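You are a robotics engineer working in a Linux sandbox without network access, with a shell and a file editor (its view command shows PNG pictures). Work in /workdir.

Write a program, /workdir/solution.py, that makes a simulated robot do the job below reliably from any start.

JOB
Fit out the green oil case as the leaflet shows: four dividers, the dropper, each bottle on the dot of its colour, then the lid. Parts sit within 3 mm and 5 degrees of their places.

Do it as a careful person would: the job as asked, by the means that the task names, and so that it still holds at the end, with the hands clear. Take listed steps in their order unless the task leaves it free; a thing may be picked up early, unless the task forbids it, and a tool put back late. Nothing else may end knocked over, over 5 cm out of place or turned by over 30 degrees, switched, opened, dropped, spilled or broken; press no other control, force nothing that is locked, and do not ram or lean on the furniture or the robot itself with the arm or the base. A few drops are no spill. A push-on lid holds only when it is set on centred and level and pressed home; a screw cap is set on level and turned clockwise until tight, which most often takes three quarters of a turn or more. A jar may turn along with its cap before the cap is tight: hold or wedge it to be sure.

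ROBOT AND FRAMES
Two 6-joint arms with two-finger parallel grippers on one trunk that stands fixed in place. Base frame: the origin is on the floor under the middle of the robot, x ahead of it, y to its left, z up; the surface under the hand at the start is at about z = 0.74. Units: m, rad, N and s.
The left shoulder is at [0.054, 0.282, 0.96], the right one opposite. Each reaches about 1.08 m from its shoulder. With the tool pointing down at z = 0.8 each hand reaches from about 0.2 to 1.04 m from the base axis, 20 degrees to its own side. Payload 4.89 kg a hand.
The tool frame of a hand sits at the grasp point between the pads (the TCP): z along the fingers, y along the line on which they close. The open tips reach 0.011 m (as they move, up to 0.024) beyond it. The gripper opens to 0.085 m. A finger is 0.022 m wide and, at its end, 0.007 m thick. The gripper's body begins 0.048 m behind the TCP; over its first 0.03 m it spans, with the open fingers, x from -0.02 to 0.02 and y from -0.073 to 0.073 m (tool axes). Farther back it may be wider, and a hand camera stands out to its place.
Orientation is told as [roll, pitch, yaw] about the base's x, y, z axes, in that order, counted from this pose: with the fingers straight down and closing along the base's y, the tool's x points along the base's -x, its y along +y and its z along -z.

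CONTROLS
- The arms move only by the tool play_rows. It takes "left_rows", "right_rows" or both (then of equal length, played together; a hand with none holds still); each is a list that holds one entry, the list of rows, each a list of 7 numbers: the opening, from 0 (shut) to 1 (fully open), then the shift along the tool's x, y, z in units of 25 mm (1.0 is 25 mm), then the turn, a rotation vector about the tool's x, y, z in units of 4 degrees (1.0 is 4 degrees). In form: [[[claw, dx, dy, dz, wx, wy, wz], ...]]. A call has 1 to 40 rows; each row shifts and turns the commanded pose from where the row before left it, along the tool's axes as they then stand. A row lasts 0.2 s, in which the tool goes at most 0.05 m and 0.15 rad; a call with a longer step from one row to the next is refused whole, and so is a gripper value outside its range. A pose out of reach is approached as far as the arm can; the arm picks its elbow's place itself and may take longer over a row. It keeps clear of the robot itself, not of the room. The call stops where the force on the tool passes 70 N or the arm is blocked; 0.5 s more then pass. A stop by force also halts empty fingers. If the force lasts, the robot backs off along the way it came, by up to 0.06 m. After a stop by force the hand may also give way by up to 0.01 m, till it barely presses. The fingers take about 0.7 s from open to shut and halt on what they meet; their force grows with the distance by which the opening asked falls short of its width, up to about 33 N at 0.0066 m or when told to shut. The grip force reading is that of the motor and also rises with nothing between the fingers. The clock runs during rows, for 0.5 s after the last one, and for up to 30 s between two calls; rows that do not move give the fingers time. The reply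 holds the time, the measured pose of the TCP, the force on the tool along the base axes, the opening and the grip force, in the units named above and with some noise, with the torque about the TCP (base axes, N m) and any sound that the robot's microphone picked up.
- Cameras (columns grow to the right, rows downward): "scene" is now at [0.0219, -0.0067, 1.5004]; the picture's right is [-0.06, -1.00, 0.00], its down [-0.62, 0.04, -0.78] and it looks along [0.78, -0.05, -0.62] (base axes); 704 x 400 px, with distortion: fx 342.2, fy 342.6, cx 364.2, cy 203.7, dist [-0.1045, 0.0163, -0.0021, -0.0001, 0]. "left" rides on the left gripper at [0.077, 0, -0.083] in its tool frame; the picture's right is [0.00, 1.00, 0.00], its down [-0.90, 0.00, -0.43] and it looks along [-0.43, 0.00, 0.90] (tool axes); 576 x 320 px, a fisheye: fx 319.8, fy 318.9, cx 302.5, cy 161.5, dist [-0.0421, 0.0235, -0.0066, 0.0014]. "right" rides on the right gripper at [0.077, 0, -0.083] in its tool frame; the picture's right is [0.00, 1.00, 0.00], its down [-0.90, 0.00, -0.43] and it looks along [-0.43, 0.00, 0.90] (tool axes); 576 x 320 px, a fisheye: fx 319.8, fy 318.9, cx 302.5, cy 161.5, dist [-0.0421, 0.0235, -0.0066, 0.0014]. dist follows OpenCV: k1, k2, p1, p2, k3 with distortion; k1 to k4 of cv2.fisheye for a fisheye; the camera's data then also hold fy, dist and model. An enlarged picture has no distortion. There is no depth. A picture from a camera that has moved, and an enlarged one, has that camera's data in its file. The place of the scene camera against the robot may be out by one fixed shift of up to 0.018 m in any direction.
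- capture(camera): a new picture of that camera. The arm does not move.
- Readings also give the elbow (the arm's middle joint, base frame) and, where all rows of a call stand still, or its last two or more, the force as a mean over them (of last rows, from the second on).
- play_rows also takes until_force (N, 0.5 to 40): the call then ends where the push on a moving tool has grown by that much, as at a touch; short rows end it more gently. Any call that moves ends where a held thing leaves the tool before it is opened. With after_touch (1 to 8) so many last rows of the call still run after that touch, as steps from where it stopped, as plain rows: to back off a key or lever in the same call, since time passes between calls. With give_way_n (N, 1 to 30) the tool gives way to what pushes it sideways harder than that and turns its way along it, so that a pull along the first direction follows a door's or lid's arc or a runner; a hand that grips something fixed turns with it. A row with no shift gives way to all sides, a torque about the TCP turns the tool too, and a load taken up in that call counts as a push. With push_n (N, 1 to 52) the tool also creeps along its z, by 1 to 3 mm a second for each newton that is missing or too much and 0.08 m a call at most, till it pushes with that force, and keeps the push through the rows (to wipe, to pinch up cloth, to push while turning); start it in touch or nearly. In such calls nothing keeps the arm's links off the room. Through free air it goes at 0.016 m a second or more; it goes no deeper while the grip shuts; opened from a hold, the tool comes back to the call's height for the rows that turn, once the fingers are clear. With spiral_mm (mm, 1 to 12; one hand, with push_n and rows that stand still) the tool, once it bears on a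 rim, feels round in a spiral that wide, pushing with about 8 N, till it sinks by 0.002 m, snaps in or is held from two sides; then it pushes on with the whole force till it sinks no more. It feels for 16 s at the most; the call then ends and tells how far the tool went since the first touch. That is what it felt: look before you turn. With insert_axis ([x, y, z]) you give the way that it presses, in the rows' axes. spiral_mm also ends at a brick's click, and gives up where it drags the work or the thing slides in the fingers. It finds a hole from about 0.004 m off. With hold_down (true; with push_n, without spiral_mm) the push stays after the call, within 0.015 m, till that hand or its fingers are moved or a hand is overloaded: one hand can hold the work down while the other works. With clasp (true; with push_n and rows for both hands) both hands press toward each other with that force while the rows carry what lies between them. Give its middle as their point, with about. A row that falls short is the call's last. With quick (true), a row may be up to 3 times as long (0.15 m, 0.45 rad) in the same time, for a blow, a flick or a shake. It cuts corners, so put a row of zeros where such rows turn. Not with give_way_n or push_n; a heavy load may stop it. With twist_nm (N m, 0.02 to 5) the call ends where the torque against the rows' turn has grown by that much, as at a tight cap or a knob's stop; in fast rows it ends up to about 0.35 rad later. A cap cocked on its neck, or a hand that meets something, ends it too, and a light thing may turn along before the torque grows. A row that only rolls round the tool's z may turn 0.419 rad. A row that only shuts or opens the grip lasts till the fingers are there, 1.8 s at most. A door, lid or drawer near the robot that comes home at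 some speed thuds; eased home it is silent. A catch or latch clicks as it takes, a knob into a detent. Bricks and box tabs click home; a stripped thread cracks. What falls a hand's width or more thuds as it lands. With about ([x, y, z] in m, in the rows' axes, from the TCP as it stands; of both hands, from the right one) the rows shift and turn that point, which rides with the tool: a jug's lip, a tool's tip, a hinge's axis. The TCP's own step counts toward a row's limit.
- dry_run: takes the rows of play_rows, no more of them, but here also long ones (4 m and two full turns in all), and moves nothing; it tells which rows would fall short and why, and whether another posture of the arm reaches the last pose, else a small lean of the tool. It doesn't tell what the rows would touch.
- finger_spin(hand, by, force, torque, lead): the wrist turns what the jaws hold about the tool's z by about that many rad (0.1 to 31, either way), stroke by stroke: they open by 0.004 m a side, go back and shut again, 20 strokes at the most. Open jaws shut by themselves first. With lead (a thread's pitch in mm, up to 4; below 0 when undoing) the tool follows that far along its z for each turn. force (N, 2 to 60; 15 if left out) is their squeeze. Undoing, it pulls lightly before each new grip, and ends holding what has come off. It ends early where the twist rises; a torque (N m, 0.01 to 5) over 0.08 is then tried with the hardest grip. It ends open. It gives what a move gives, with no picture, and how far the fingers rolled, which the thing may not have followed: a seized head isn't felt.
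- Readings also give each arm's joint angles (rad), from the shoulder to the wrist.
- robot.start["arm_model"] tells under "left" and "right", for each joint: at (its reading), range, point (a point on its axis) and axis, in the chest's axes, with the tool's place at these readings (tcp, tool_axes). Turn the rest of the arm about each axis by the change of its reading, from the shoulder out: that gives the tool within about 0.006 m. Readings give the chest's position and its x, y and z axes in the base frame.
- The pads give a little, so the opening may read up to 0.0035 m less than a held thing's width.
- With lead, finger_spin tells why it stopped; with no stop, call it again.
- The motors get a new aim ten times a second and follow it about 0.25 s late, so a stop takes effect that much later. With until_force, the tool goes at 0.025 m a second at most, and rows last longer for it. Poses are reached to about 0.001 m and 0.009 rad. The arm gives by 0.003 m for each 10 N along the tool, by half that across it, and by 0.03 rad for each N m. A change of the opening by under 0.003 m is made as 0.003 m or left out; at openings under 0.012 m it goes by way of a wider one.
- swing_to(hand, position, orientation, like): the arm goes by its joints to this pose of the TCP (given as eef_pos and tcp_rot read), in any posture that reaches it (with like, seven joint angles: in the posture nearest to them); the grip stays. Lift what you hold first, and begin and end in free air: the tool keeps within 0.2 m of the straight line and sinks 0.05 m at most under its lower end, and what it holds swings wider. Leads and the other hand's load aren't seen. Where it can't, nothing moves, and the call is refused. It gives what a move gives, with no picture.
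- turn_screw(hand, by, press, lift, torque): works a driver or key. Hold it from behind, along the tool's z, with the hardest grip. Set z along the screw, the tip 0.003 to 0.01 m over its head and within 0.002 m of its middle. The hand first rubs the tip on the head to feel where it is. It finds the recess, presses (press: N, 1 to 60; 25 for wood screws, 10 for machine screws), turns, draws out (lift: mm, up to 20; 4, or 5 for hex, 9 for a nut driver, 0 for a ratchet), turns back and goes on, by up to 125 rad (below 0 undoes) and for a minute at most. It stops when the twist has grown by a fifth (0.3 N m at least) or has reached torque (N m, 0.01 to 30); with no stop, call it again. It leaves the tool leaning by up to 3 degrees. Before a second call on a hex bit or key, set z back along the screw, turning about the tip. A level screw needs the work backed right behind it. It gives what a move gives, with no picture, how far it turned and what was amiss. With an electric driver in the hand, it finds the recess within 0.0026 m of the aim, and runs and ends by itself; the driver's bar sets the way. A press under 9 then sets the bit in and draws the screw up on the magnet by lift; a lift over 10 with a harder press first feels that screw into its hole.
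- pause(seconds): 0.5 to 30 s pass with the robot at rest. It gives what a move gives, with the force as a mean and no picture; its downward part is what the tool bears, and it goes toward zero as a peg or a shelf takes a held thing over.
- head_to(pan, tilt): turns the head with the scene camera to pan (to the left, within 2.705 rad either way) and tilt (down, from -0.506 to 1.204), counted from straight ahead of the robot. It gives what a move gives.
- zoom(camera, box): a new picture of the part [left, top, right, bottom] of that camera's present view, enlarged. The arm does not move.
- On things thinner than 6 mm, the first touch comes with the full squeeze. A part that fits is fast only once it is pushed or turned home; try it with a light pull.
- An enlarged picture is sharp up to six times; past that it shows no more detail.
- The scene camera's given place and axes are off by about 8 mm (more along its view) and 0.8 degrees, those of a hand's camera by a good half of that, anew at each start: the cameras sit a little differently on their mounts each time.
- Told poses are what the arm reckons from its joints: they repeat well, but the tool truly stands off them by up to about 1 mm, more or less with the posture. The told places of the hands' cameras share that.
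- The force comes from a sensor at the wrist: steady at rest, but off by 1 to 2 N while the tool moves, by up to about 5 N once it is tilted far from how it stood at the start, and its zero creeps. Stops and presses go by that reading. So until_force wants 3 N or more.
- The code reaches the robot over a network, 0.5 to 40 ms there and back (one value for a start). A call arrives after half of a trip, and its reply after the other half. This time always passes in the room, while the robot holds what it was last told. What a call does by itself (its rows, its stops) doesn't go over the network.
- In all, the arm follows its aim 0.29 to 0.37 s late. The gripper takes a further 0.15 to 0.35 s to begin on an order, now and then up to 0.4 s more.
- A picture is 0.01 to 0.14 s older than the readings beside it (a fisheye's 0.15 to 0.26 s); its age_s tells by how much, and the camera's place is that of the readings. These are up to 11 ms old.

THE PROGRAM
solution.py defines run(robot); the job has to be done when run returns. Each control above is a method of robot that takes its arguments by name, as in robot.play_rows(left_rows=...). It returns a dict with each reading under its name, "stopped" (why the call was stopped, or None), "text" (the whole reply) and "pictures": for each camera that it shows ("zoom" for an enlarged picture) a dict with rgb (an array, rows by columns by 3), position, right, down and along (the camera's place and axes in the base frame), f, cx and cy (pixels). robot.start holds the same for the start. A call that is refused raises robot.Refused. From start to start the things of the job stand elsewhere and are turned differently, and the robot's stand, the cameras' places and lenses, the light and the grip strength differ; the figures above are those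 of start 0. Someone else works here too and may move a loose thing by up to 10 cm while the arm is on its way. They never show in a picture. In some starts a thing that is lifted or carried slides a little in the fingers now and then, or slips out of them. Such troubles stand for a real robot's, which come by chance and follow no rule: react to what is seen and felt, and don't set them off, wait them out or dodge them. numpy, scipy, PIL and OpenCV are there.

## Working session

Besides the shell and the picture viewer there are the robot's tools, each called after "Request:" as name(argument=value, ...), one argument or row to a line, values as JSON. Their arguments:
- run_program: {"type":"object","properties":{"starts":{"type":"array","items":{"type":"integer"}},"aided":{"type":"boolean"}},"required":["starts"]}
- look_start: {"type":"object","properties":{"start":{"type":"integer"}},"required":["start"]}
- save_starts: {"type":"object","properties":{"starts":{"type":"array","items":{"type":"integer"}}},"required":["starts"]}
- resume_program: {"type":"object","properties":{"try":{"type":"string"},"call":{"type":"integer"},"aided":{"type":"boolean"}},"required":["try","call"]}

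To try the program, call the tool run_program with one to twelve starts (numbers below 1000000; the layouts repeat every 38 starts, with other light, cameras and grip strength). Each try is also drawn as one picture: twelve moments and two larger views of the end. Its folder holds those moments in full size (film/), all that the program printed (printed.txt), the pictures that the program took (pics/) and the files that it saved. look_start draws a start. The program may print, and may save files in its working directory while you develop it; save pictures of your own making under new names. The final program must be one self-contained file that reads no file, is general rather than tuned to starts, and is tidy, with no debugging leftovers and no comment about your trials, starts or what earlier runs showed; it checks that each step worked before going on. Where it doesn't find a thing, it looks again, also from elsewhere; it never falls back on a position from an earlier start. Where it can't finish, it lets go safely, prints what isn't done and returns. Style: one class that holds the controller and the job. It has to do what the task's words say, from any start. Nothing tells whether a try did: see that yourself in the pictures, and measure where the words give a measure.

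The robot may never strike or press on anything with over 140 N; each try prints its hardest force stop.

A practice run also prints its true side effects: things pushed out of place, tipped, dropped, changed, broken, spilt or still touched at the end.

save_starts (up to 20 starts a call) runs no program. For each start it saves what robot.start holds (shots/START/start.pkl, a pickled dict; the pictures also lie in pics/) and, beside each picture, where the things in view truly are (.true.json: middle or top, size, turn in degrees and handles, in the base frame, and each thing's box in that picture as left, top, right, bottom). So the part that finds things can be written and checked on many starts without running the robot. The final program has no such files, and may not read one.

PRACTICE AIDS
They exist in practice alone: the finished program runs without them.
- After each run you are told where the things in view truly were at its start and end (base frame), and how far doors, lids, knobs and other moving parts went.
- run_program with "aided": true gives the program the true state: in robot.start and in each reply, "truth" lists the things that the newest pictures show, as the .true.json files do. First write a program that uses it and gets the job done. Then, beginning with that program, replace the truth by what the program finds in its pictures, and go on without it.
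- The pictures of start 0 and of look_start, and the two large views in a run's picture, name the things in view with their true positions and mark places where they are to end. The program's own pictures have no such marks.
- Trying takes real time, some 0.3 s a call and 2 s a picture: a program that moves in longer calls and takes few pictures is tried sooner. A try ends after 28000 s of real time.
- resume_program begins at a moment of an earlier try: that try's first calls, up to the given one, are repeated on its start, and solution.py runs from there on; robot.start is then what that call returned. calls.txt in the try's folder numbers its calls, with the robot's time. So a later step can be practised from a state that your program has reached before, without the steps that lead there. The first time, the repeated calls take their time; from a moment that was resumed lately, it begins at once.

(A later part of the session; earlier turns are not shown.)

```bash
cd /workdir/dev/src; cat c_vision.py
```

```text
# ---------------------------------------------------------------- pictures

BINS = (36, 36, 22)
CELLS = int(np.prod(BINS))


def colour_bins(rgb):
    """Sorts colours, given relative to the table's, into cells of hue, saturation and brightness."""
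    r, g, b = np.moveaxis(rgb, -1, 0)
    level = np.maximum(r + g + b, 0) / 3 + 0.06
    axes = (np.arcsinh((r - g) / level / 0.25) / 0.16 + 18, np.arcsinh(((r + g) / 2 - b) / level / 0.25) / 0.16 + 18,
            np.log(level) / 0.15 + 17)
    return np.ravel_multi_index([a.astype(int) for a in axes], BINS, mode="clip")


def colour_density(bins):
    counts = np.bincount(bins.ravel(), minlength=CELLS).reshape(BINS) / bins.size
    return gaussian_filter(counts, 0.7).ravel()


def material_densities(shade):
    """How each material may look under other light, colour cast, gloss and grain, and in shade down to this depth."""
    rng, count, out = np.random.default_rng(0), 60000, []
    for colour in PALETTE.values():
        colour, dim = np.array(colour), shade * rng.random((count, 1))
        rgb = colour.mean() + (colour - colour.mean()) * rng.lognormal(0, 0.14, (count, 1))
        rgb = np.maximum(rgb, 0) * rng.lognormal(0, 0.25, (count, 1)) * rng.lognormal(0, 0.03, (count, 3))
        rgb *= np.exp(-dim * (1 + rng.random((count, 1)) * (-0.15, 0.1, 0.5)))
        gloss = 0.006 * rng.lognormal(-2 * dim, 1.6)
        out.append(colour_density(colour_bins(np.sqrt(rgb ** 2 + gloss) + rng.normal(0, 0.008, (count, 3)))))
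    return np.array(out, np.float32)


def table_colour(rgb, cast):
    """The colour of the bare table in a picture: its commonest bright, nearly neutral one."""
    pixels = cv2.resize(rgb, (96, 96), interpolation=cv2.INTER_AREA).reshape(-1, 3) + 1.0
    level = pixels.mean(1)
    bright = np.percentile(level, 85)
    tint = pixels / level[:, None]
    for width in (0.05, 0.035, 0.03):
        weight = np.exp(-0.5 * (norm(tint - cast, axis=1) / width) ** 2) * (level > 0.7 * bright)
        cast = (weight @ tint + 100 * cast) / (weight.sum() + 100)
    return cast * (weight @ level + 100 * bright) / (weight.sum() + 100)


def likely_cells(densities):
    """For each material, the colour cells that hold nearly all of its looks."""
    ranked = -np.sort(-densities, axis=1)
    return densities >= ranked[np.arange(len(ranked)), np.sum(np.cumsum(ranked, 1) < 0.985, 1), None]


def read_colours(view, densities, likely):
    """Gives the view, for each material and colour cell, the log odds for it against the rest.

    A second run of cells stands for pixels that other things explain, a last one for hidden pixels.
    """
    soft = cv2.GaussianBlur(view.image, (0, 0), 0.8)
    view.soft, view.bins = soft.reshape(-1, 3).T.copy(), colour_bins(soft).astype(np.int32)
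    rest = 0.6 * colour_density(view.bins) + 0.4 * densities.mean(0) + 1e-7
    odds = np.clip(np.log(0.15 + 0.85 * densities / rest), np.where(likely, 0, -2), 2.5)
    view.odds = np.c_[odds, np.minimum(odds, -0.5), np.zeros(len(odds))].astype(np.float32)


def silhouette(view, corners, margin):
    """The pixels that a convex body covers, with a margin."""
    mask = np.zeros(view.image.shape[:2], np.uint8)
    depth = carry(inv(view.pose), corners)[:, 2]
    if depth.max() > 0.02:
        hull = cv2.convexHull(np.clip(project(view, corners)[0], -4000, 4000).round().astype(np.int32))
        cv2.fillConvexPoly(mask, hull, 1)
        cv2.polylines(mask, [hull], True, 1, min(99, int(1 + 2 * margin * view.f / depth.max())))
    return mask > 0


def unexplained(model, view, things):
    """The view's colour cells, less the pixels that the robot or other things account for."""
    bins, own = view.bins.copy(), view.odds[np.unique(model.materials)].max(0)
    for solids, pose, _ in view.blockers:
        for body in solids if solids is not model.solids else ():
            bins[silhouette(view, carry(pose, body.corners), 3 * MM)] = 2 * CELLS
    for thing in things:
        if in_picture(view, project(view, carry(thing.pose, thing.model.corners))[0], -20).any():
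            for (material, _), body in zip(thing.model.parts, thing.model.solids):
                spot = silhouette(view, carry(thing.pose, body.corners), 1.5 * MM) & (bins < CELLS)
                if material is not None:
                    needed = np.maximum(own[bins[spot]] - 0.3, 0) if material == "mat" else 0
                    bins[spot] += CELLS * (view.odds[MATERIALS.index(material), bins[spot]] >= needed).astype(np.int32)
                elif body.corners[:, 2].min() > 0.05:
                    bins[spot] = 2 * CELLS
    return bins


def in_work_area(poses):
    return (poses[..., 0, 3] > 0.44) & (poses[..., 0, 3] < 1.2) & (abs(poses[..., 1, 3]) < 0.575)


def rough_score(model, poses, views, cells, gap, count):
    """For each pose, how well the views bear it out: by the colours on the model's skin, and by
    the contrast between the two sides of its outline, taken `gap` away from it."""
    place, _, first, second = model.edges[:count].transpose(1, 0, 2)
    outward = unit(first + second) * gap
    probes = np.vstack([model.points[:count], place - outward, place + outward]).T.astype(np.float32)
    normals = np.vstack([model.normals[:count], first, second]).T.astype(np.float32)
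    score, seen = np.zeros((2, len(poses)))
    for view, bins in zip(views, cells):
        middle, depth = project(view, poses[:, :3, 3])
        near = np.flatnonzero(in_picture(view, middle, -abs(probes).max() * view.f / np.maximum(depth[:, None], 0.1)))
        local = (inv(view.pose) @ poses[near]).astype(np.float32)
        x, y, z = (local[:, :3, :3] @ probes + local[:, :3, 3:]).transpose(1, 0, 2)
        eye = -unit(np.einsum("nij,ni->nj", local[:, :3, :3], local[:, :3, 3]))
        facing, first, second = np.split(eye @ normals, 3, 1)
        zoom, (height, width) = np.float32(view.f) / np.maximum(z, 0.01), bins.shape
        u, v = ((k * zoom + np.float32(middle + 0.5)).astype(np.int32) for k, middle in zip((x, y), view.centre))
        pixels = np.where((u >= 0) & (u < width) & (v >= 0) & (v < height), v * width + u, 0)
        cell = np.where(pixels > 0, bins.take(pixels), 2 * CELLS)
        colour = np.maximum(facing, 0) * view.odds[model.materials[:count], cell[:, :count]]
        outline = first * second < 0.06
        inner, outer = np.split(view.soft.take(pixels[:, count:], 1), 2, 2)
        step = np.sum((inner - outer) ** 2, 0)
        step = step / (step + 0.15 ** 2) * (cell[:, count:2 * count] < CELLS) - 0.25
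        step *= outline & (cell[:, count:2 * count] < 2 * CELLS) & (cell[:, 2 * count:] < 2 * CELLS)
        score[near] += colour.mean(1) + step.sum(1) / (outline.sum(1) + 3)
        seen[near] += np.mean(cell[:, :count] < 2 * CELLS, 1)
    return score / (seen + 1)


def seeds(model, tilt, swing, bases, views, cells, rng, count):
    """Resting poses that put some point of the model on a pixel of that point's colour."""
    out = []
    materials = np.unique(model.materials)
    for material in materials:
        weights = [np.maximum(view.odds[material][bins[::3, ::3]] - 0.3, 0).ravel() ** 2 / view.f ** 2
                   for view, bins in zip(views, cells)]
        total = sum(w.sum() for w in weights) + 1e-12
        for view, bins, weight in zip(views, cells, weights):
            n = int(count / len(materials) * weight.sum() / total)
            if n == 0:
                continue
            v, u = np.unravel_index(np.searchsorted(np.cumsum(weight, dtype=float), rng.random(n) * weight.sum(dtype=float)),
                                    bins[::3, ::3].shape)
            ways = np.c_[(np.c_[u, v] * 3 - view.centre) / view.f, np.ones(n)] @ view.pose[:3, :3].T
            R = turn(Z * rng.uniform(-swing, swing, (n, 1)) * DEG) @ turn(X * tilt * DEG)
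            anchor = np.einsum("nij,nj->ni", R, rng.choice(model.points[model.materials == material], n))
            height = TABLE + rng.choice(bases, n) * MM - (R[:, 2] @ model.corners.T).min(1) + anchor[:, 2]
            out.append(frame(view.pose[:3, 3] + ways * ((height - view.pose[2, 3]) / ways[:, 2])[:, None] - anchor, R))
    poses = np.concatenate(out) if out else np.zeros((0, 4, 4))
    return poses[in_work_area(poses)]


def climb(model, poses, freedom, views, cells, rng, keep=24):
    """Lets the likeliest poses wander toward better scores; returns distinct ones, best first."""
    size = np.ptp(model.corners, axis=0).max()
    marks = np.vstack([np.eye(3) * size / 2, np.zeros(3)])[2 * model.round:]
    score = rough_score(model, poses, views, cells, 2 * MM + 0.04 * size, 100)
    for scale in (1, 0.7, 0.5, 0.3, 0.2, 0.1, 0):
        order = np.argsort(-score)[:400]
        places, chosen = carry(poses[order], marks), []
        while len(order) and len(chosen) < keep:
            chosen.append(order[0])
            far = norm(places - places[0], axis=2).max(1) > 0.15 * size
            order, places = order[far], places[far]
        poses, score = poses[chosen], score[chosen]
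        if scale:
            steps = rng.normal(0, 1, (len(poses), 30, 6)) * rng.random((len(poses), 30, 1)) * freedom * scale
            steps[:, 0] = 0
            poses = nudged(np.repeat(poses, 30, 0), steps.reshape(-1, 6))
            score = rough_score(model, poses, views, cells, 1.5 * MM + 0.04 * size * scale, 200)
            keep = max(6, keep - 4)
    return poses, score


def told_pose(picture):
    axes = np.array([picture["right"], picture["down"], picture["along"]]).T
    return frame(picture["position"], Rotation.from_matrix(axes).as_matrix())


def project(view, points):
    """Pixels and depths of base-frame points."""
    local = carry(inv(view.pose), points)
    depth = np.maximum(local[..., 2], 0.01)
    return view.f * local[..., :2] / depth[..., None] + view.centre, depth


def in_picture(view, pixels, border=3):
    return np.all((pixels >= border) & (pixels < np.array(view.image.shape[1::-1]) - 1 - border), -1)


def hidden(model, pose, points, view, blockers):
    """Which points on a model are hidden by itself or by (solids, pose, growth) blockers."""
    out, eye = ~in_picture(view, project(view, points)[0]), view.pose[:3, 3]
    others = [blocker for blocker in view.blockers + blockers if blocker[0] is not model.solids]
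    for solids, pose, grow in [(model.solids, pose, -0.15 * MM)] + others:
        if out.all():
            break
        back = inv(pose)
        start = carry(back, points)
        way = carry(back, eye) - start
        length, lead = np.sum(way * way, 1), np.sum(start * way, 1)
        middles, radii = np.array([body.middle for body in solids]), np.array([[body.radius + abs(grow)] for body in solids])
        ahead = middles @ way.T - lead
        t = np.clip(ahead / length, 0, 1)
        apart = np.sum(middles ** 2, 1)[:, None] - 2 * middles @ start.T + np.sum(start ** 2, 1) - t * (2 * ahead - t * length)
        for body, near in zip(solids, (apart < radii ** 2) & ~out):
            if near.any():
                enter, leave = pierce(body, start[near], way[near], grow)
                out[near] |= np.maximum(enter, 0) < np.minimum(leave, 1)
    return out


def agreement(model, pose, views, blockers, likely):
    """The share of the model's visible skin that shows its colours, few-probed materials counting up."""
    seen, hits = np.zeros((2, len(MATERIALS)))
    for view in views:
        points = carry(pose, model.points[:600])
        facing = np.sum(model.normals[:600] @ pose[:3, :3].T * unit(view.pose[:3, 3] - points), 1) > 0.25
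        facing[facing] = ~hidden(model, pose, points[facing], view, blockers)
        u, v = project(view, points[facing])[0].round().astype(int).T
        materials = model.materials[:600][facing]
        np.add.at(seen, materials, 1)
        np.add.at(hits, materials, likely[materials, view.bins[v, u]])
    weight = np.sqrt(seen)
    return np.exp(weight @ np.log((hits + 1) / (seen + 1)) / (weight.sum() + 1e-9))


def edge_marks(model, pose, view, blockers, reach):
    """The model's visible edge points, each with the nearest steps in colour across it."""
    eye = carry(inv(pose), view.pose[:3, 3])
    facing = np.sum(model.edges[:, 2:] * (eye - model.edges[:, :1]), 2) > 0
    edges = model.edges[np.where(model.sharp, facing.any(1), facing[:, 0] ^ facing[:, 1])]
    edges = edges[~hidden(model, pose, carry(pose, edges[:, 0]), view, blockers)]
    points = carry(pose, edges[:, 0])
    pixels, depth = project(view, points)
    along = project(view, carry(pose, edges[:, 0] + edges[:, 1] * MM))[0] - pixels
    keep = norm(along, axis=1) > 0.2 * MM * view.f / depth
    if keep.sum() < 4:
        return None
    points, pixels, depth, along = points[keep], pixels[keep], depth[keep], unit(along[keep])
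    across = along[:, ::-1] * (-1, 1)
    size = depth / view.f
    blur = max(0.22 * MM, 0.8 * np.median(size))
    step = 0.7 * blur
    offsets = np.arange(-np.ceil(reach / step) - 2, np.ceil(reach / step) + 3) * step
    line = pixels[:, None] + across[:, None] * (offsets / size[:, None])[..., None]
    profile = sum(cv2.remap(view.image, (line + along[:, None] * k * (blur / size)[:, None, None]).astype(np.float32),
                            None, cv2.INTER_LINEAR, borderMode=cv2.BORDER_REPLICATE) for k in (-3, -1.5, 0, 1.5, 3)) / 5
    change = norm(gaussian_filter1d(profile, blur / step, axis=1, order=1, mode="nearest"), axis=2)
    change *= 2.5 * np.hypot(blur, 1.5 * size[:, None]) / step
    before, here, after = change[:, :-2], change[:, 1:-1], change[:, 2:]
    peak = np.where((here >= before) & (here > after), here, 0)
    place = offsets[1:-1] + step * 0.5 * (before - after) / np.minimum(before - 2 * here + after, -1e-9)
    best = np.argsort(-peak * np.exp(-(offsets[1:-1] / reach) ** 2), axis=1)[:, :5]
    peak = np.take_along_axis(peak, best, 1)
    slope = np.sum(across * (pixels - view.centre), 1) / view.f
    way = np.c_[across, -slope] @ view.pose[:3, :3].T
    return SimpleNamespace(local=edges[keep, 0], pixels=pixels, across=across, size=size,
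                           rows=np.c_[way, np.cross(points - pose[:3, 3], way)],
                           place=np.where(peak > 0, np.take_along_axis(place, best, 1), 0),
                           strength=peak ** 2 / (peak ** 2 + 0.12 ** 2) * (peak / (peak.max(1, keepdims=True) + 1e-9)) ** 0.3)


def matched(place, strength, offsets, width):
    """For predicted edge offsets: where the picture has the edges, and how surely."""
    weight = strength * np.exp(-0.5 * ((place - offsets[:, None]) / width[:, None]) ** 2)
    return np.sum(weight ** 2 * place, 1) / (np.sum(weight ** 2, 1) + 1e-12), weight.max(1)


def belief(shift, tilt, R=np.eye(3)):
    """The information matrix of a pose known to these mm and degrees along the axes R."""
    axes = np.kron(np.eye(2), R[:3, :3])
    return axes @ np.diag(np.r_[np.ones(3) * shift * MM, np.ones(3) * tilt * DEG] ** -2.0) @ axes.T


def view_slack(view, point):
    """The covariance of the step by which one view may misplace a thing at a point."""
    ray = point - view.pose[:3, 3]
    slack = inv(belief(0.2 + 0.6 * norm(ray), 0.25))
    slack[:3, :3] += np.outer(ray, ray) * 0.01 ** 2
    return slack


def fit_edges(model, guess, trust, views, blockers, reach=6 * MM):
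    """Moves the model from a guess, held by `trust`, until its edges lie on those in the views."""
    rng = np.random.default_rng(0)
    pose, offsets = guess, np.zeros((len(views), 6))
    slacks = [view_slack(view, guess[:3, 3]) for view in views]
    for span in (reach, reach / 2, 2 * MM):
        marks = [edge_marks(model, pose, view, blockers, span) for view in views]
        found = [(m, slack, offset) for m, slack, offset in zip(marks, slacks, offsets) if m is not None]
        if not found:
            return SimpleNamespace(pose=guess, support=0.0, count=0, marks=marks, info=trust)
        rows, place, strength = (np.concatenate([getattr(m, key) for m, _, _ in found]) for key in ("rows", "place", "strength"))
        moved = np.r_[pose[:3, 3] - guess[:3, 3], rotvec(pose @ inv(guess))]
        step = np.zeros(6)
        if span > 2 * MM:
            some = rng.permutation(len(rows))[:250]
            for scale in (span / 2, span / 3, span / 5):
                spread = inv(trust + rows.T @ rows / len(rows) * 3 / scale ** 2 + belief(reach / MM, 10))
                steps = np.vstack([step, rng.multivariate_normal(step, spread, 500)]).astype(np.float32)
                miss = rows[some].astype(np.float32) @ steps.T - place[some].T[..., None].astype(np.float32)
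                hits = (strength[some].T[..., None] / (1 + (miss * np.float32(3 / scale)) ** 2)).max(0).mean(0)
                step = steps[np.argmax(60 * hits - 0.5 * np.sum((steps + moved) @ trust * (steps + moved), 1))]
        for width in np.geomspace(span / 5, 0.3 * MM, 10):
            terms = []
            for m, slack, offset in found:
                noise = np.hypot(0.15 * MM, 0.3 * m.size)
                target, weight = matched(m.place, m.strength, m.rows @ (step + offset), np.hypot(width, noise))
                weighted = m.rows.T * weight / noise ** 2 * min(0.5, 40 / len(noise))
                soften = inv(np.eye(6) + weighted @ m.rows @ slack)
                terms.append((soften @ weighted @ m.rows, soften @ weighted @ target))
            info = trust + sum(stiffness for stiffness, _ in terms)
            step = np.linalg.solve(info, sum(pull for _, pull in terms) - trust @ moved)
            for (_, slack, offset), (stiffness, pull) in zip(found, terms):
                offset[:] = slack @ (pull - stiffness @ step)
        pose = nudged(pose, step)
    for m, _, offset in found:
        m.target, m.weight = matched(m.place, m.strength, m.rows @ (step + offset), np.hypot(0.4 * MM, 0.6 * m.size))
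    support = np.concatenate([m.weight for m, _, _ in found]).mean()
    return SimpleNamespace(pose=pose, support=support, count=len(rows), marks=marks, info=(info + info.T) / 2)


def camera_error(sightings, trust):
    """How a camera really sits on its mount, from (view, edge marks, pose) of things at rest.

    Returns the correction, in the axes of what carries the camera, and the step by which the
    poses, held by `trust`, are out.
    """
    origin = (inv(sightings[0][0].carrier) @ sightings[0][0].told)[:3, 3]

    def correction(x):
        return nudged(frame(origin), x[:6]) @ frame(-origin)

    def misses(x):
        out = [x[:3] / (8 * MM), x[3:6] / (0.7 * DEG), np.linalg.cholesky(trust).T @ x[6:]]
        for view, m, pose in sightings:
            moved = SimpleNamespace(pose=view.carrier @ correction(x) @ inv(view.carrier) @ view.told, f=view.f, centre=view.centre)
            off = np.sum((project(moved, carry(nudged(pose, x[6:]), m.local))[0] - m.pixels) * m.across, 1) * m.size - m.target
            out.append(off / (0.2 * MM) * np.sqrt(m.weight * min(1, 40 / len(off)) / np.hypot(1, off / MM)))
        return np.concatenate(out)

    x = least_squares(misses, np.zeros(12), x_scale=MM).x
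    return correction(x), x[6:]
```

```bash
cd /workdir/dev/src; cat d1_things.py d2_arm.py e_ctl.py
```

```text
# ---------------------------------------------------------------- ways to take hold

def grip(point, lean, depth, width, cost, spin=0, side=0, roll=0, grope=0):
    """A tool pose in a thing's frame, with a point of the thing `depth` mm behind the fingertips.

    The hand goes on by `grope` mm from there, unless it touches the ground first.
    """
    R = turn(X * roll * DEG) @ turn(Z * spin * DEG) @ turn(Y * lean * DEG) @ DOWN
    back = np.array([side * MM, 0, fingertip(width * MM) - depth * MM])
    return SimpleNamespace(tool=frame(np.array(point) * MM - R @ back, R), width=width * MM, cost=cost, grope=grope * MM)


def side_grips(height, leans, bite, width, cost):
    """Grips on a round thing in which the pads reach no more than `bite` mm past its axis."""
    out = []
    for lean in np.outer(leans, (1, -1)).ravel():
        c, s = np.cos(lean * DEG), np.sin(lean * DEG)
        depth = max(3, (bite - 11 * abs(c)) / abs(s))
        side = np.sign(c * s) * max(0, 11 - (bite - depth * abs(s)) / max(abs(c), 0.01)) * (depth == 3)
        out.append(grip((0, 0, height), lean, depth, width, cost + 4 * (lean > 0), side=side))
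    return out


def bottle_grips():
    cap = [grip((0, 0, z), lean, 4, 20, cost + 4 * (lean > 0)) for z, cost in ((19, 0), (23, 10)) for lean in (0, -15, 15)]
    cap += side_grips(19, (30, 37, 45, 53, 60), 9.5, 20, 0) + side_grips(21, (30, 45, 60), 7, 20, 20)
    cap += side_grips(21, (75, 90, 105, 120), 7, 20, 15)
    return cap + side_grips(-8, (45, 60, 75, 90, 105, 120, 135, 150), 8, 25, 5)


def dropper_grips():
    collar = side_grips(8, (90, 75, 105), 5, 16, 0) + side_grips(8, (60, 120, 45, 135, 35, 145), 5.3, 16, 15)
    return collar + [g for z in (22, 34) for g in side_grips(z, (90, 70, 110, 50, 130), 4, 12.6, z)]


def divider_grips():
    return [grip((0, 0, 5), lean, 3, 3, 0) for lean in (0, -15, 15, -30, 30)]


def fallen_divider_grips(pose):
    """From straight above and near an end: the pads then hold it by its edges, or set it upright."""
    roll = np.arctan2(-pose[2, 1], pose[2, 2])
    width, height = np.array([[30, 3], [3, 30]]) @ np.abs([np.sin(roll), np.cos(roll)])
    return [grip((x, 0, 0), 0, height / 2 - gap, width, 10 * gap, spin, roll=roll / DEG, grope=gap + 2)
            for x in (43, -43) for spin in (0, 180) for gap in (2.5, 5, 8)]


def case_grips():
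    """On the partition or on one of the walls."""
    walls = [((56, 0, 29), 90, 0), ((-56, 0, 35), 90, 25), ((12, 62, 35), 0, 30), ((12, -62, 35), 0, 30)]
    return [grip(point, lean, 3, 7, cost, spin + flip)
            for point, spin, cost in walls for flip in (0, 180) for lean in (0, -15, 15, -30, 30)]


def lid_grips():
    return [grip((0, 0, 57), lean, 5, 22, 0, spin) for spin in range(0, 180, 30) for lean in (0, -15, 15, -30, 30, -45, 45)]


def new_thing(name, parts, grain, freedom, tilts=(0,), grips=(), seat=None, turns=1, swing=180):
    """A thing on the table.

    It rests at one of the `tilts`, is searched for in steps of `freedom` (mm, degrees), looks
    the same after each of so many `turns` about its z, and has its `seat` in the case's frame.
    """
    model = shape(parts, grain, turns > 2)
    return SimpleNamespace(name=name, kind=name.split()[-1], model=model, tilts=tilts, swing=swing, grips=grips, seat=seat,
                           freedom=np.array(freedom) * np.repeat((MM, DEG), 3), flat=not any(freedom[3:5]),
                           symmetry=frame(R=turn(Z * np.arange(turns)[:, None] * 2 * np.pi / turns)),
                           middle=(model.corners.min(0) + model.corners.max(0)) / 2, size=norm(np.ptp(model.corners, axis=0)) / 2,
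                           pose=None, info=None, found=False, in_case=None, tries=0, lost=0, mirages=[])


def leaflet_steps():
    """The parts that go into the case, step by step; within a step their order is free."""
    def divider(material, at, spin):
        return new_thing(f"{material} divider", divider_parts(material), 1.5, (10, 10, 4, 2, 2, 10), (0, 90), divider_grips(),
                         frame(np.array([*at, 21]) * MM, turn(Z * spin * DEG)), 2)

    bottles = [new_thing(f"{colour} bottle", bottle_parts(colour), 2, (7, 7, 5, 15, 15, 25), (0, 90, 50),
                         bottle_grips(), frame(np.array([*at, 36]) * MM), 24) for colour, at in DOTS.items()]
    dropper = new_thing("dropper", dropper_parts(), 1.5, (7, 7, 4, 5, 5, 20), (90,), dropper_grips(),
                        frame(np.array([69.4, 0, 46]) * MM, turn(-X * 90 * DEG)), 24)
    lid = new_thing("lid", lid_parts(), 3, (25, 25, 4, 3, 3, 20), (0,), lid_grips(), frame(np.array([12, 0, 29.5]) * MM), 2)
    return [[divider("pale", (0, y), 0) for y in (20, -20)], [divider("dark", (x, 0), 90) for x in (18, -18)],
            [dropper], bottles[:3], bottles[3:6], bottles[6:], [lid]]


def stand_in(thing, pose):
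    return SimpleNamespace(model=thing.model, pose=pose)


def righted(in_hand):
    """A divider's pose in the fingers once the pads have turned it parallel to them."""
    face = in_hand[:3, 1] * np.sign(in_hand[1, 1])
    return frame(in_hand[:3, 3] * (1, 0, 1), turn(unit(np.cross(face, Y)) * angle(face, Y)) @ in_hand[:3, :3])


def laid(thing, spot, R):
    """The pose in which a thing, turned by R, rests with its middle over a spot."""
    return frame(spot - np.r_[R[:2] @ thing.middle, (thing.model.corners @ R[2]).min()], R)


def deviation(thing, pose, goal):
    """How far a pose is from a goal, in metres and radians, the thing's symmetry aside."""
    if thing.model.round:
        return norm(pose[:3, 3] - goal[:3, 3]), angle(pose[:3, 2], goal[:3, 2])
    return norm(pose[:3, 3] - goal[:3, 3]), norm(rotvec(inv(goal @ thing.symmetry) @ pose), axis=1).min()


# ---------------------------------------------------------------- the arms

HANDS = ("left", "right")
OTHER = {"left": "right", "right": "left"}
OPEN = 0.0853
UPPER, FORE, SIDE, WRIST, HAND = 0.425, 0.392, 0.134, 0.1, 0.242
SHOULDER = {"left": np.array([0.06, 0.42, 0.96]), "right": np.array([0.06, -0.42, 0.96])}
INWARD = {"left": -1, "right": 1}


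def joints(hand, T):
    """Pan, shoulder, elbow, tool pitch, tool roll and spin for tool poses; NaN out of reach."""
    wrist = T[..., :3, 3] - HAND * T[..., :3, 2] - SHOULDER[hand]
    out = np.maximum(norm(wrist[..., :2], axis=-1), SIDE)
    pan = np.arctan2(wrist[..., 1], wrist[..., 0]) - np.arcsin(INWARD[hand] * SIDE / out)
    R = turn(-Z * pan[..., None]) @ T[..., :3, :3]
    pitch = np.arctan2(-R[..., 0, 2], -R[..., 2, 2])
    roll = np.arcsin(np.clip(R[..., 1, 2], -1, 1))
    ahead = np.sqrt(out ** 2 - SIDE ** 2) - WRIST * np.cos(pitch)
    above = wrist[..., 2] + WRIST * np.sin(pitch)
    bend = (ahead ** 2 + above ** 2 - UPPER ** 2 - FORE ** 2) / (2 * UPPER * FORE)
    elbow = np.arccos(np.where(abs(bend) <= 1, bend, np.nan))
    shoulder = np.arctan2(ahead, above) - np.arctan2(FORE * np.sin(elbow), UPPER + FORE * np.cos(elbow))
    rest = (turn(Y * pitch[..., None]) @ turn(X * roll[..., None]) @ DOWN).swapaxes(-1, -2) @ R
    return np.stack([pan, shoulder, elbow, pitch, roll, np.arctan2(rest[..., 1, 0], rest[..., 0, 0])], -1)


def skeleton(hand, q):
    """The tool's pose at these joints, and the places of the elbow and the three wrist joints."""
    pan, shoulder, elbow, pitch, roll, spin = np.moveaxis(q[..., None], -2, 0)
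    plane = turn(Z * pan)
    ahead, aside = plane[..., 0], plane[..., 1] * INWARD[hand] * SIDE
    bend = SHOULDER[hand] + UPPER * (ahead * np.sin(shoulder) + Z * np.cos(shoulder))
    first = bend + FORE * (ahead * np.sin(shoulder + elbow) + Z * np.cos(shoulder + elbow))
    last = first + aside + WRIST * (ahead * np.cos(pitch) - Z * np.sin(pitch))
    R = plane @ turn(Y * pitch) @ turn(X * roll) @ DOWN @ turn(Z * spin)
    return frame(last + HAND * R[..., 2], R), np.stack([bend, first, first + aside, last], -2)


def reachable(q):
    return (q[..., 2] > 0.1) & (q[..., 2] < 2.6) & (abs(q[..., 5]) < 2.88) & (abs(q[..., 3:5]) < 1.1).all(-1)


def arm_solids(hand, tool):
    """Rough solids round the arm's links, in the base frame."""
    bend, first, second, last = skeleton(hand, np.nan_to_num(joints(hand, tool)))[1] / MM
    aside = second - first
    ball = drum((-60, 35), (0, 68), (60, 35), sides=8)
    links = ((SHOULDER[hand] / MM + aside, bend + aside), (bend + aside, bend), (bend, first), (first, second), (second, last))
    return [solid(np.vstack([a + ball, b + ball])) for a, b in links]


@lru_cache(maxsize=None)
def gripper_points(width_mm):
    """Points over the gripper's surface, stood off from it more the farther they are from the tips."""
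    rng, out = np.random.default_rng(0), []
    steps = [(11, 4), (22, 8), (9, 4)] + [(3, 0), (5, 0.5), (8, 2)] * 2
    for corners, (spacing, margin) in zip(gripper_parts(width_mm * MM), steps):
        body = solid(corners)
        points, normals = skin(body, spacing * MM, rng)
        lines = np.array(list(creases(body, spacing * MM)))
        out += [points + normals * margin * MM, lines[:, 0] + unit(lines[:, 2] + lines[:, 3]) * margin * MM, body.corners]
    return np.vstack(out).astype(np.float32)


# ---------------------------------------------------------------- the relief of the table

CELL, CORNER, EXTENT = 1.5 * MM, np.array([0.3, -0.9]), (670, 1200)


def relief(things):
    """The height above the table of the highest of these things, over a grid."""
    heights = np.zeros(EXTENT, np.float32)
    for thing in things:
        for body in thing.model.solids:
            corners = (carry(thing.pose, body.corners)[:, :2] - CORNER) / CELL
            i0, j0 = np.clip(corners.min(0).astype(int), 0, EXTENT)
            i1, j1 = np.clip(corners.max(0).astype(int) + 2, 0, EXTENT)
            cells = np.mgrid[i0:i1, j0:j1].reshape(2, -1).T
            feet = carry(inv(thing.pose), np.c_[CORNER + cells * CELL, np.full(len(cells), TABLE)])
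            enter, leave = pierce(body, feet, thing.pose[2:3, :3], 0.0)
            patch = heights[i0:i1, j0:j1]
            np.maximum(patch, np.where(enter < leave, leave, 0).reshape(patch.shape), out=patch)
    return heights


def widened(heights, margin):
    size = 2 * round(margin / CELL) + 1
    return cv2.dilate(heights, cv2.getStructuringElement(cv2.MORPH_ELLIPSE, (size, size)))


def headroom(maps, poses, points):
    """For each relief and pose, the least height of the points above the relief."""
    out = np.zeros((len(maps), len(poses)))
    for k in range(0, len(poses), 200):
        T = poses[k:k + 200].astype(np.float32)
        x, y, z = (T[:, :3, :3] @ points.T + T[:, :3, 3:]).transpose(1, 0, 2)
        i, j = (np.clip(((v - float(v0)) / CELL + 0.5).astype(np.int32), 0, n - 1) for v, v0, n in zip((x, y), CORNER, EXTENT))
        for row, heights in zip(out, maps):
            row[k:k + 200] = (z - heights.take(i * EXTENT[1] + j)).min(1) - TABLE
    return out


GROUND = ([solid(box((0, 2000), (-1000, 1000), (-50, 0)))], frame(Z * TABLE), 0.7 * MM)
# The inside of the case, where colours are lost in the shade.
SHADE = [solid(box((-52.8, 79.8), (-61.8, 61.8), (0, 35)))]
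HOUSING = [solid(box((37, 97), (-14, 14), (-78, -118)))]
HOVER = 0.08
# Clearances from roomy to tight: mm beside and under the gripper, mm of spare opening, and cost.
CLEARANCES = ((6, 2.3, 18, 0), (4.5, 2.3, 13, 10), (3, 2.3, 10, 25), (1.5, 1.5, 7, 70), (0, 0.7, 5, 200))


class Trouble(Exception):
    """A step did not work out and may be tried again."""


class CaseFitter:
    """The controller of the two arms and the job itself."""

    def __init__(self, robot):
        self.robot = robot
        self.state = robot.start
        self.rng = np.random.default_rng(0)
        self.densities = material_densities(0)
        self.likely = likely_cells(self.densities)
        self.likely_in_shade = self.likely | likely_cells(material_densities(1.4))
        self.lens = dict(robot.start["pictures"])
        self.mount = {hand: inv(self.tool(hand)) @ told_pose(self.lens[hand]) for hand in HANDS}
        self.correction = {camera: np.eye(4) for camera in self.lens}
        self.cast = {camera: np.ones(3) for camera in self.lens}
        self.aim = {hand: self.tool(hand) for hand in HANDS}
        self.opening = {hand: OPEN for hand in HANDS}
        self.held = {hand: None for hand in HANDS}
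        self.trouble = None
        self.case = new_thing("case", case_parts(), 3, (20, 20, 0, 0, 0, 12), grips=case_grips())
        self.leaflet = new_thing("leaflet", leaflet_parts(), 5, (30, 40, 0, 0, 0, 5), swing=15)
        self.tray = new_thing("tray", tray_parts(), 5, (40, 40, 0, 0, 0, 15), swing=45)
        self.rack = new_thing("rack", rack_parts(), 5, (40, 40, 0, 0, 0, 15), swing=45)
        self.steps = leaflet_steps()
        self.parts = sum(self.steps, [])
        self.dividers, self.dropper, self.bottles, self.lid = self.parts[:4], self.parts[4], self.parts[5:-1], self.parts[-1]
        self.things = [self.leaflet, self.case, self.tray, self.rack] + self.parts

    # ------------------------------------------------------------ moving

    def tool(self, hand):
        R = Rotation.from_euler("xyz", self.state[hand + "_tcp_rot"]).as_matrix() @ DOWN
        return frame(self.state[hand + "_eef_pos"], R)

    def width(self, hand):
        return self.state[hand + "_width"]

    def is_at(self, hand, pose, slack):
        """Whether the tool is within `slack` mm of a pose, and within half as many degrees."""
        off = inv(self.tool(hand)) @ pose
        return norm(off[:3, 3]) < slack * MM and norm(rotvec(off)) < slack / 2 * DEG

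    def play(self, hand, poses, rest=2, **guards):
        """Leads the tool through poses, one row each; tells why it was stopped, if it was."""
        steps = [inv(a) @ b for a, b in zip([self.aim[hand], *poses], poses)]
        rows = [[*(step[:3, 3] / 0.025), *(rotvec(step) / (4 * DEG))] for step in steps] + [[0] * 6] * rest
        rows = np.c_[np.full(len(rows), min(1, self.opening[hand] / OPEN)), rows].tolist()
        for k in range(0, len(rows), 40):
            try:
                self.state = self.robot.play_rows(**{hand + "_rows": [rows[k:k + 40]]}, **guards)
            except self.robot.Refused as refusal:
                self.aim[hand] = self.tool(hand)
                raise Trouble(f"a move was refused ({refusal})") from refusal
            if self.state["stopped"]:
                break
        self.aim[hand] = poses[-1] if poses else self.aim[hand]
        if self.state["stopped"] or not self.is_at(hand, self.aim[hand], 3):
            self.aim[hand] = self.tool(hand)
        thing = self.held[hand]
        if thing is not None:
            self.note(thing, self.tool(hand) @ thing.in_hand)
            if self.width(hand) < min(thing.gripped / 2, 5 * MM):
                self.held[hand], thing.found = None, False
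                thing.lost += 1
                raise Trouble(f"the {thing.name} slipped out of the fingers")
        return self.state["stopped"]

    def slide(self, hand, goal, step=0.03, **options):
        """Moves the tool along a straight line."""
        start = self.aim[hand]
        way = np.r_[goal[:3, 3] - start[:3, 3], rotvec(goal @ inv(start))]
        count = int(max(norm(way[:3]) / step, norm(way[3:]) / 0.12)) + 1
        return self.play(hand, [nudged(start, way * (k + 1) / count) for k in range(count)], **options)

    def align(self, hand, goal):
        """Brings the tool onto a pose as closely as the arm's steps allow."""
        for attempt in range(3):
            if self.is_at(hand, goal, 0.5 + 0.3 * attempt):
                return
            if attempt:
                self.aim[hand] = self.tool(hand)
            if self.slide(hand, goal, 0.02):
                raise Trouble("the hand was stopped on its way")

    def travel(self, hand, goal):
        """Swings the arm to a pose, lifted on the way as high as it takes to clear everything."""
        self.make_room(hand)
        start, end = joints(hand, self.tool(hand)), joints(hand, goal)
        if np.isnan(start[2]):
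            start = joints(hand, nudged(self.tool(hand), np.r_[-3 * MM * X, 0, 0, 0]))
        if np.isnan([start, end]).any():
            raise Trouble("a pose is out of reach")
        heights = [widened(self.relief(self.held[hand]), 0.015)]
        points = self.bulk(hand)
        share = np.linspace(0, 1, 40)[:, None]
        way = start + (end - start) * share
        lift = np.zeros(len(way))
        for _ in range(40):
            poses, links = skeleton(hand, way - lift[:, None] * np.eye(6)[1])
            low = np.minimum(headroom(heights, poses, points)[0], self.wrist_room(heights[0], links)) < 0.015
            if not low.any():
                break
            lift += 0.015 * low
        lift = np.max(lift[None] - 0.5 * abs(share - share.T), 1)
        way = np.vstack([start, way - lift[:, None] * np.eye(6)[1], end])
        poses = skeleton(hand, way)[0]
        effort = np.maximum(norm(np.diff(poses[:, :3, 3], axis=0), axis=1) / 0.042,
                            norm(rotvec(inv(poses[:-1]) @ poses[1:]), axis=1) / 0.125)
        effort = np.r_[0, np.cumsum(effort + 1e-9)]
        stops = np.linspace(0, effort[-1], int(effort[-1]) + 2)[1:]
        if self.play(hand, list(skeleton(hand, np.array([np.interp(stops, effort, q) for q in way.T]).T)[0])):
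            raise Trouble("the arm was stopped on its way")

    def bulk(self, hand):
        """Points on the gripper and on what it holds, in the tool's frame."""
        points = [gripper_points(round(max(self.width(hand), self.opening[hand]) / MM))[::2]]
        thing = self.held[hand]
        if thing is not None:
            points += [carry(thing.in_hand, p) for p in (thing.model.corners, thing.model.points[:600])]
        return np.vstack(points).astype(np.float32)

    @staticmethod
    def wrist_room(heights, links):
        """How far the wrist's housings stay above a relief."""
        ball = (drum((-66, 0), (-58, 32), (-35, 56), (0, 66), sides=12) * MM).astype(np.float32)
        return headroom([heights], frame(links[:, 1:].reshape(-1, 3)), ball).reshape(-1, 3).min(1)

    def relief(self, *without):
        return relief([thing for thing in self.things if thing.found and all(thing is not other for other in without)])

    def make_room(self, hand):
        """Parks the other arm before this one goes out over the table."""
        other = OTHER[hand]
        if self.held[other] is None and self.tool(other)[0, 3] > 0.4 > self.tool(hand)[0, 3]:
            self.park(other)

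    def park(self, hand):
        self.travel(hand, frame((0.36, -0.38 * INWARD[hand], 1.0), DOWN))

    def set_fingers(self, hand, opening):
        self.opening[hand] = min(opening, OPEN)
        self.play(hand, [], rest=4)

    # ------------------------------------------------------------ seeing

    def camera_pose(self, camera):
        return told_pose(self.lens[camera]) if camera == "scene" else self.tool(camera) @ self.mount[camera]

    def look(self, camera, points):
        """An enlarged picture of the part of a camera's view that holds these points."""
        lens = self.lens[camera]
        x, y, z = carry(inv(self.camera_pose(camera)), points).T
        off = np.arctan2(np.hypot(x, y), z)
        if camera == "scene":
            off = np.tan(off) * (1 + lens["dist"][0] * np.tan(off) ** 2 + lens["dist"][1] * np.tan(off) ** 4)
        pixels = unit(np.c_[x, y]) * off[:, None] * lens["f"] + (lens["cx"], lens["cy"])
        size = np.array(lens["rgb"].shape[1::-1])
        low, high = np.clip(pixels.min(0) - 10, 0, size), np.clip(pixels.max(0) + 10, 0, size)
        span = np.clip(high - low, (110, 66), (400, 320) if camera == "scene" else (310, 310))
        low = np.clip((low + high - span) / 2, 0, size - span)
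        picture = self.robot.zoom(camera=camera, box=np.r_[low, low + span].round().tolist())["pictures"]["zoom"]
        return self.view_of(camera, picture)

    def look_at(self, things, *cameras):
        points = np.vstack([carry(thing.pose, thing.model.corners) for thing in things])
        return [self.look(camera, points) for camera in cameras]

    def view_of(self, camera, picture):
        white = table_colour(picture["rgb"], self.cast[camera])
        self.cast[camera] = 0.7 * self.cast[camera] + 0.3 * white / white.mean()
        view = SimpleNamespace(camera=camera, image=(picture["rgb"] / white).astype(np.float32), f=picture["f"],
                               centre=np.array([picture["cx"], picture["cy"]]), told=told_pose(picture), blockers=[],
                               carrier=np.eye(4) if camera == "scene" else self.tool(camera))
        self.correct(view)
        for hand in HANDS:
            solids = [solid(corners) for corners in gripper_parts(self.width(hand))]
            view.blockers.append((solids[3:] + (solids[:2] + HOUSING) * (hand != camera), self.tool(hand), 0.8 * MM))
            if self.held[hand] is not None:
                view.blockers.append((self.held[hand].model.solids, self.held[hand].pose, MM))
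            if hand != camera:
                view.blockers.append((arm_solids(hand, self.tool(hand)), np.eye(4), 0.0))
        read_colours(view, self.densities, self.likely)
        return view

    def correct(self, view):
        view.pose = view.carrier @ self.correction[view.camera] @ inv(view.carrier) @ view.told

    def peer(self, hand, point, distance, yaw=0.0, slant=25.0, aside=0.0):
        """Puts a hand's camera where it looks at a point, as near to the asked way as the arm can.

        The yaw counts from the arm's direction; `aside` shifts the camera across its line of sight.
        """
        ahead = np.arctan2(*(point - SHOULDER[hand])[1::-1])
        yaws, leans, backs = np.array(list(product((0, -15, 15, -30, 30), np.arange(0, 46, 5), (1, 1.15, 1.3, 1.6)))).T
        R = turn(Z * ahead) @ turn(-Y * leans[:, None] * DEG) @ turn(Z * (yaw + yaws[:, None]) * DEG)
        R = R @ turn(-Y * (slant - 25) * DEG) @ DOWN
        eye = np.c_[np.full(len(R), aside), np.zeros(len(R)), distance * backs]
        poses = frame(point - np.einsum("nij,nj->ni", R, carry(self.mount[hand], eye)), R)
        q = joints(hand, poses)
        clear = headroom([widened(self.relief(self.held[hand]), 0.02)], poses, self.bulk(hand))[0] > 0.03
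        cost = np.where(reachable(q) & (q[:, 2] > 0.3) & clear, abs(yaws) / 2 + leans + 70 * backs, np.inf)
        if np.isinf(cost.min()):
            return False
        self.travel(hand, poses[cost.argmin()])
        return True
```

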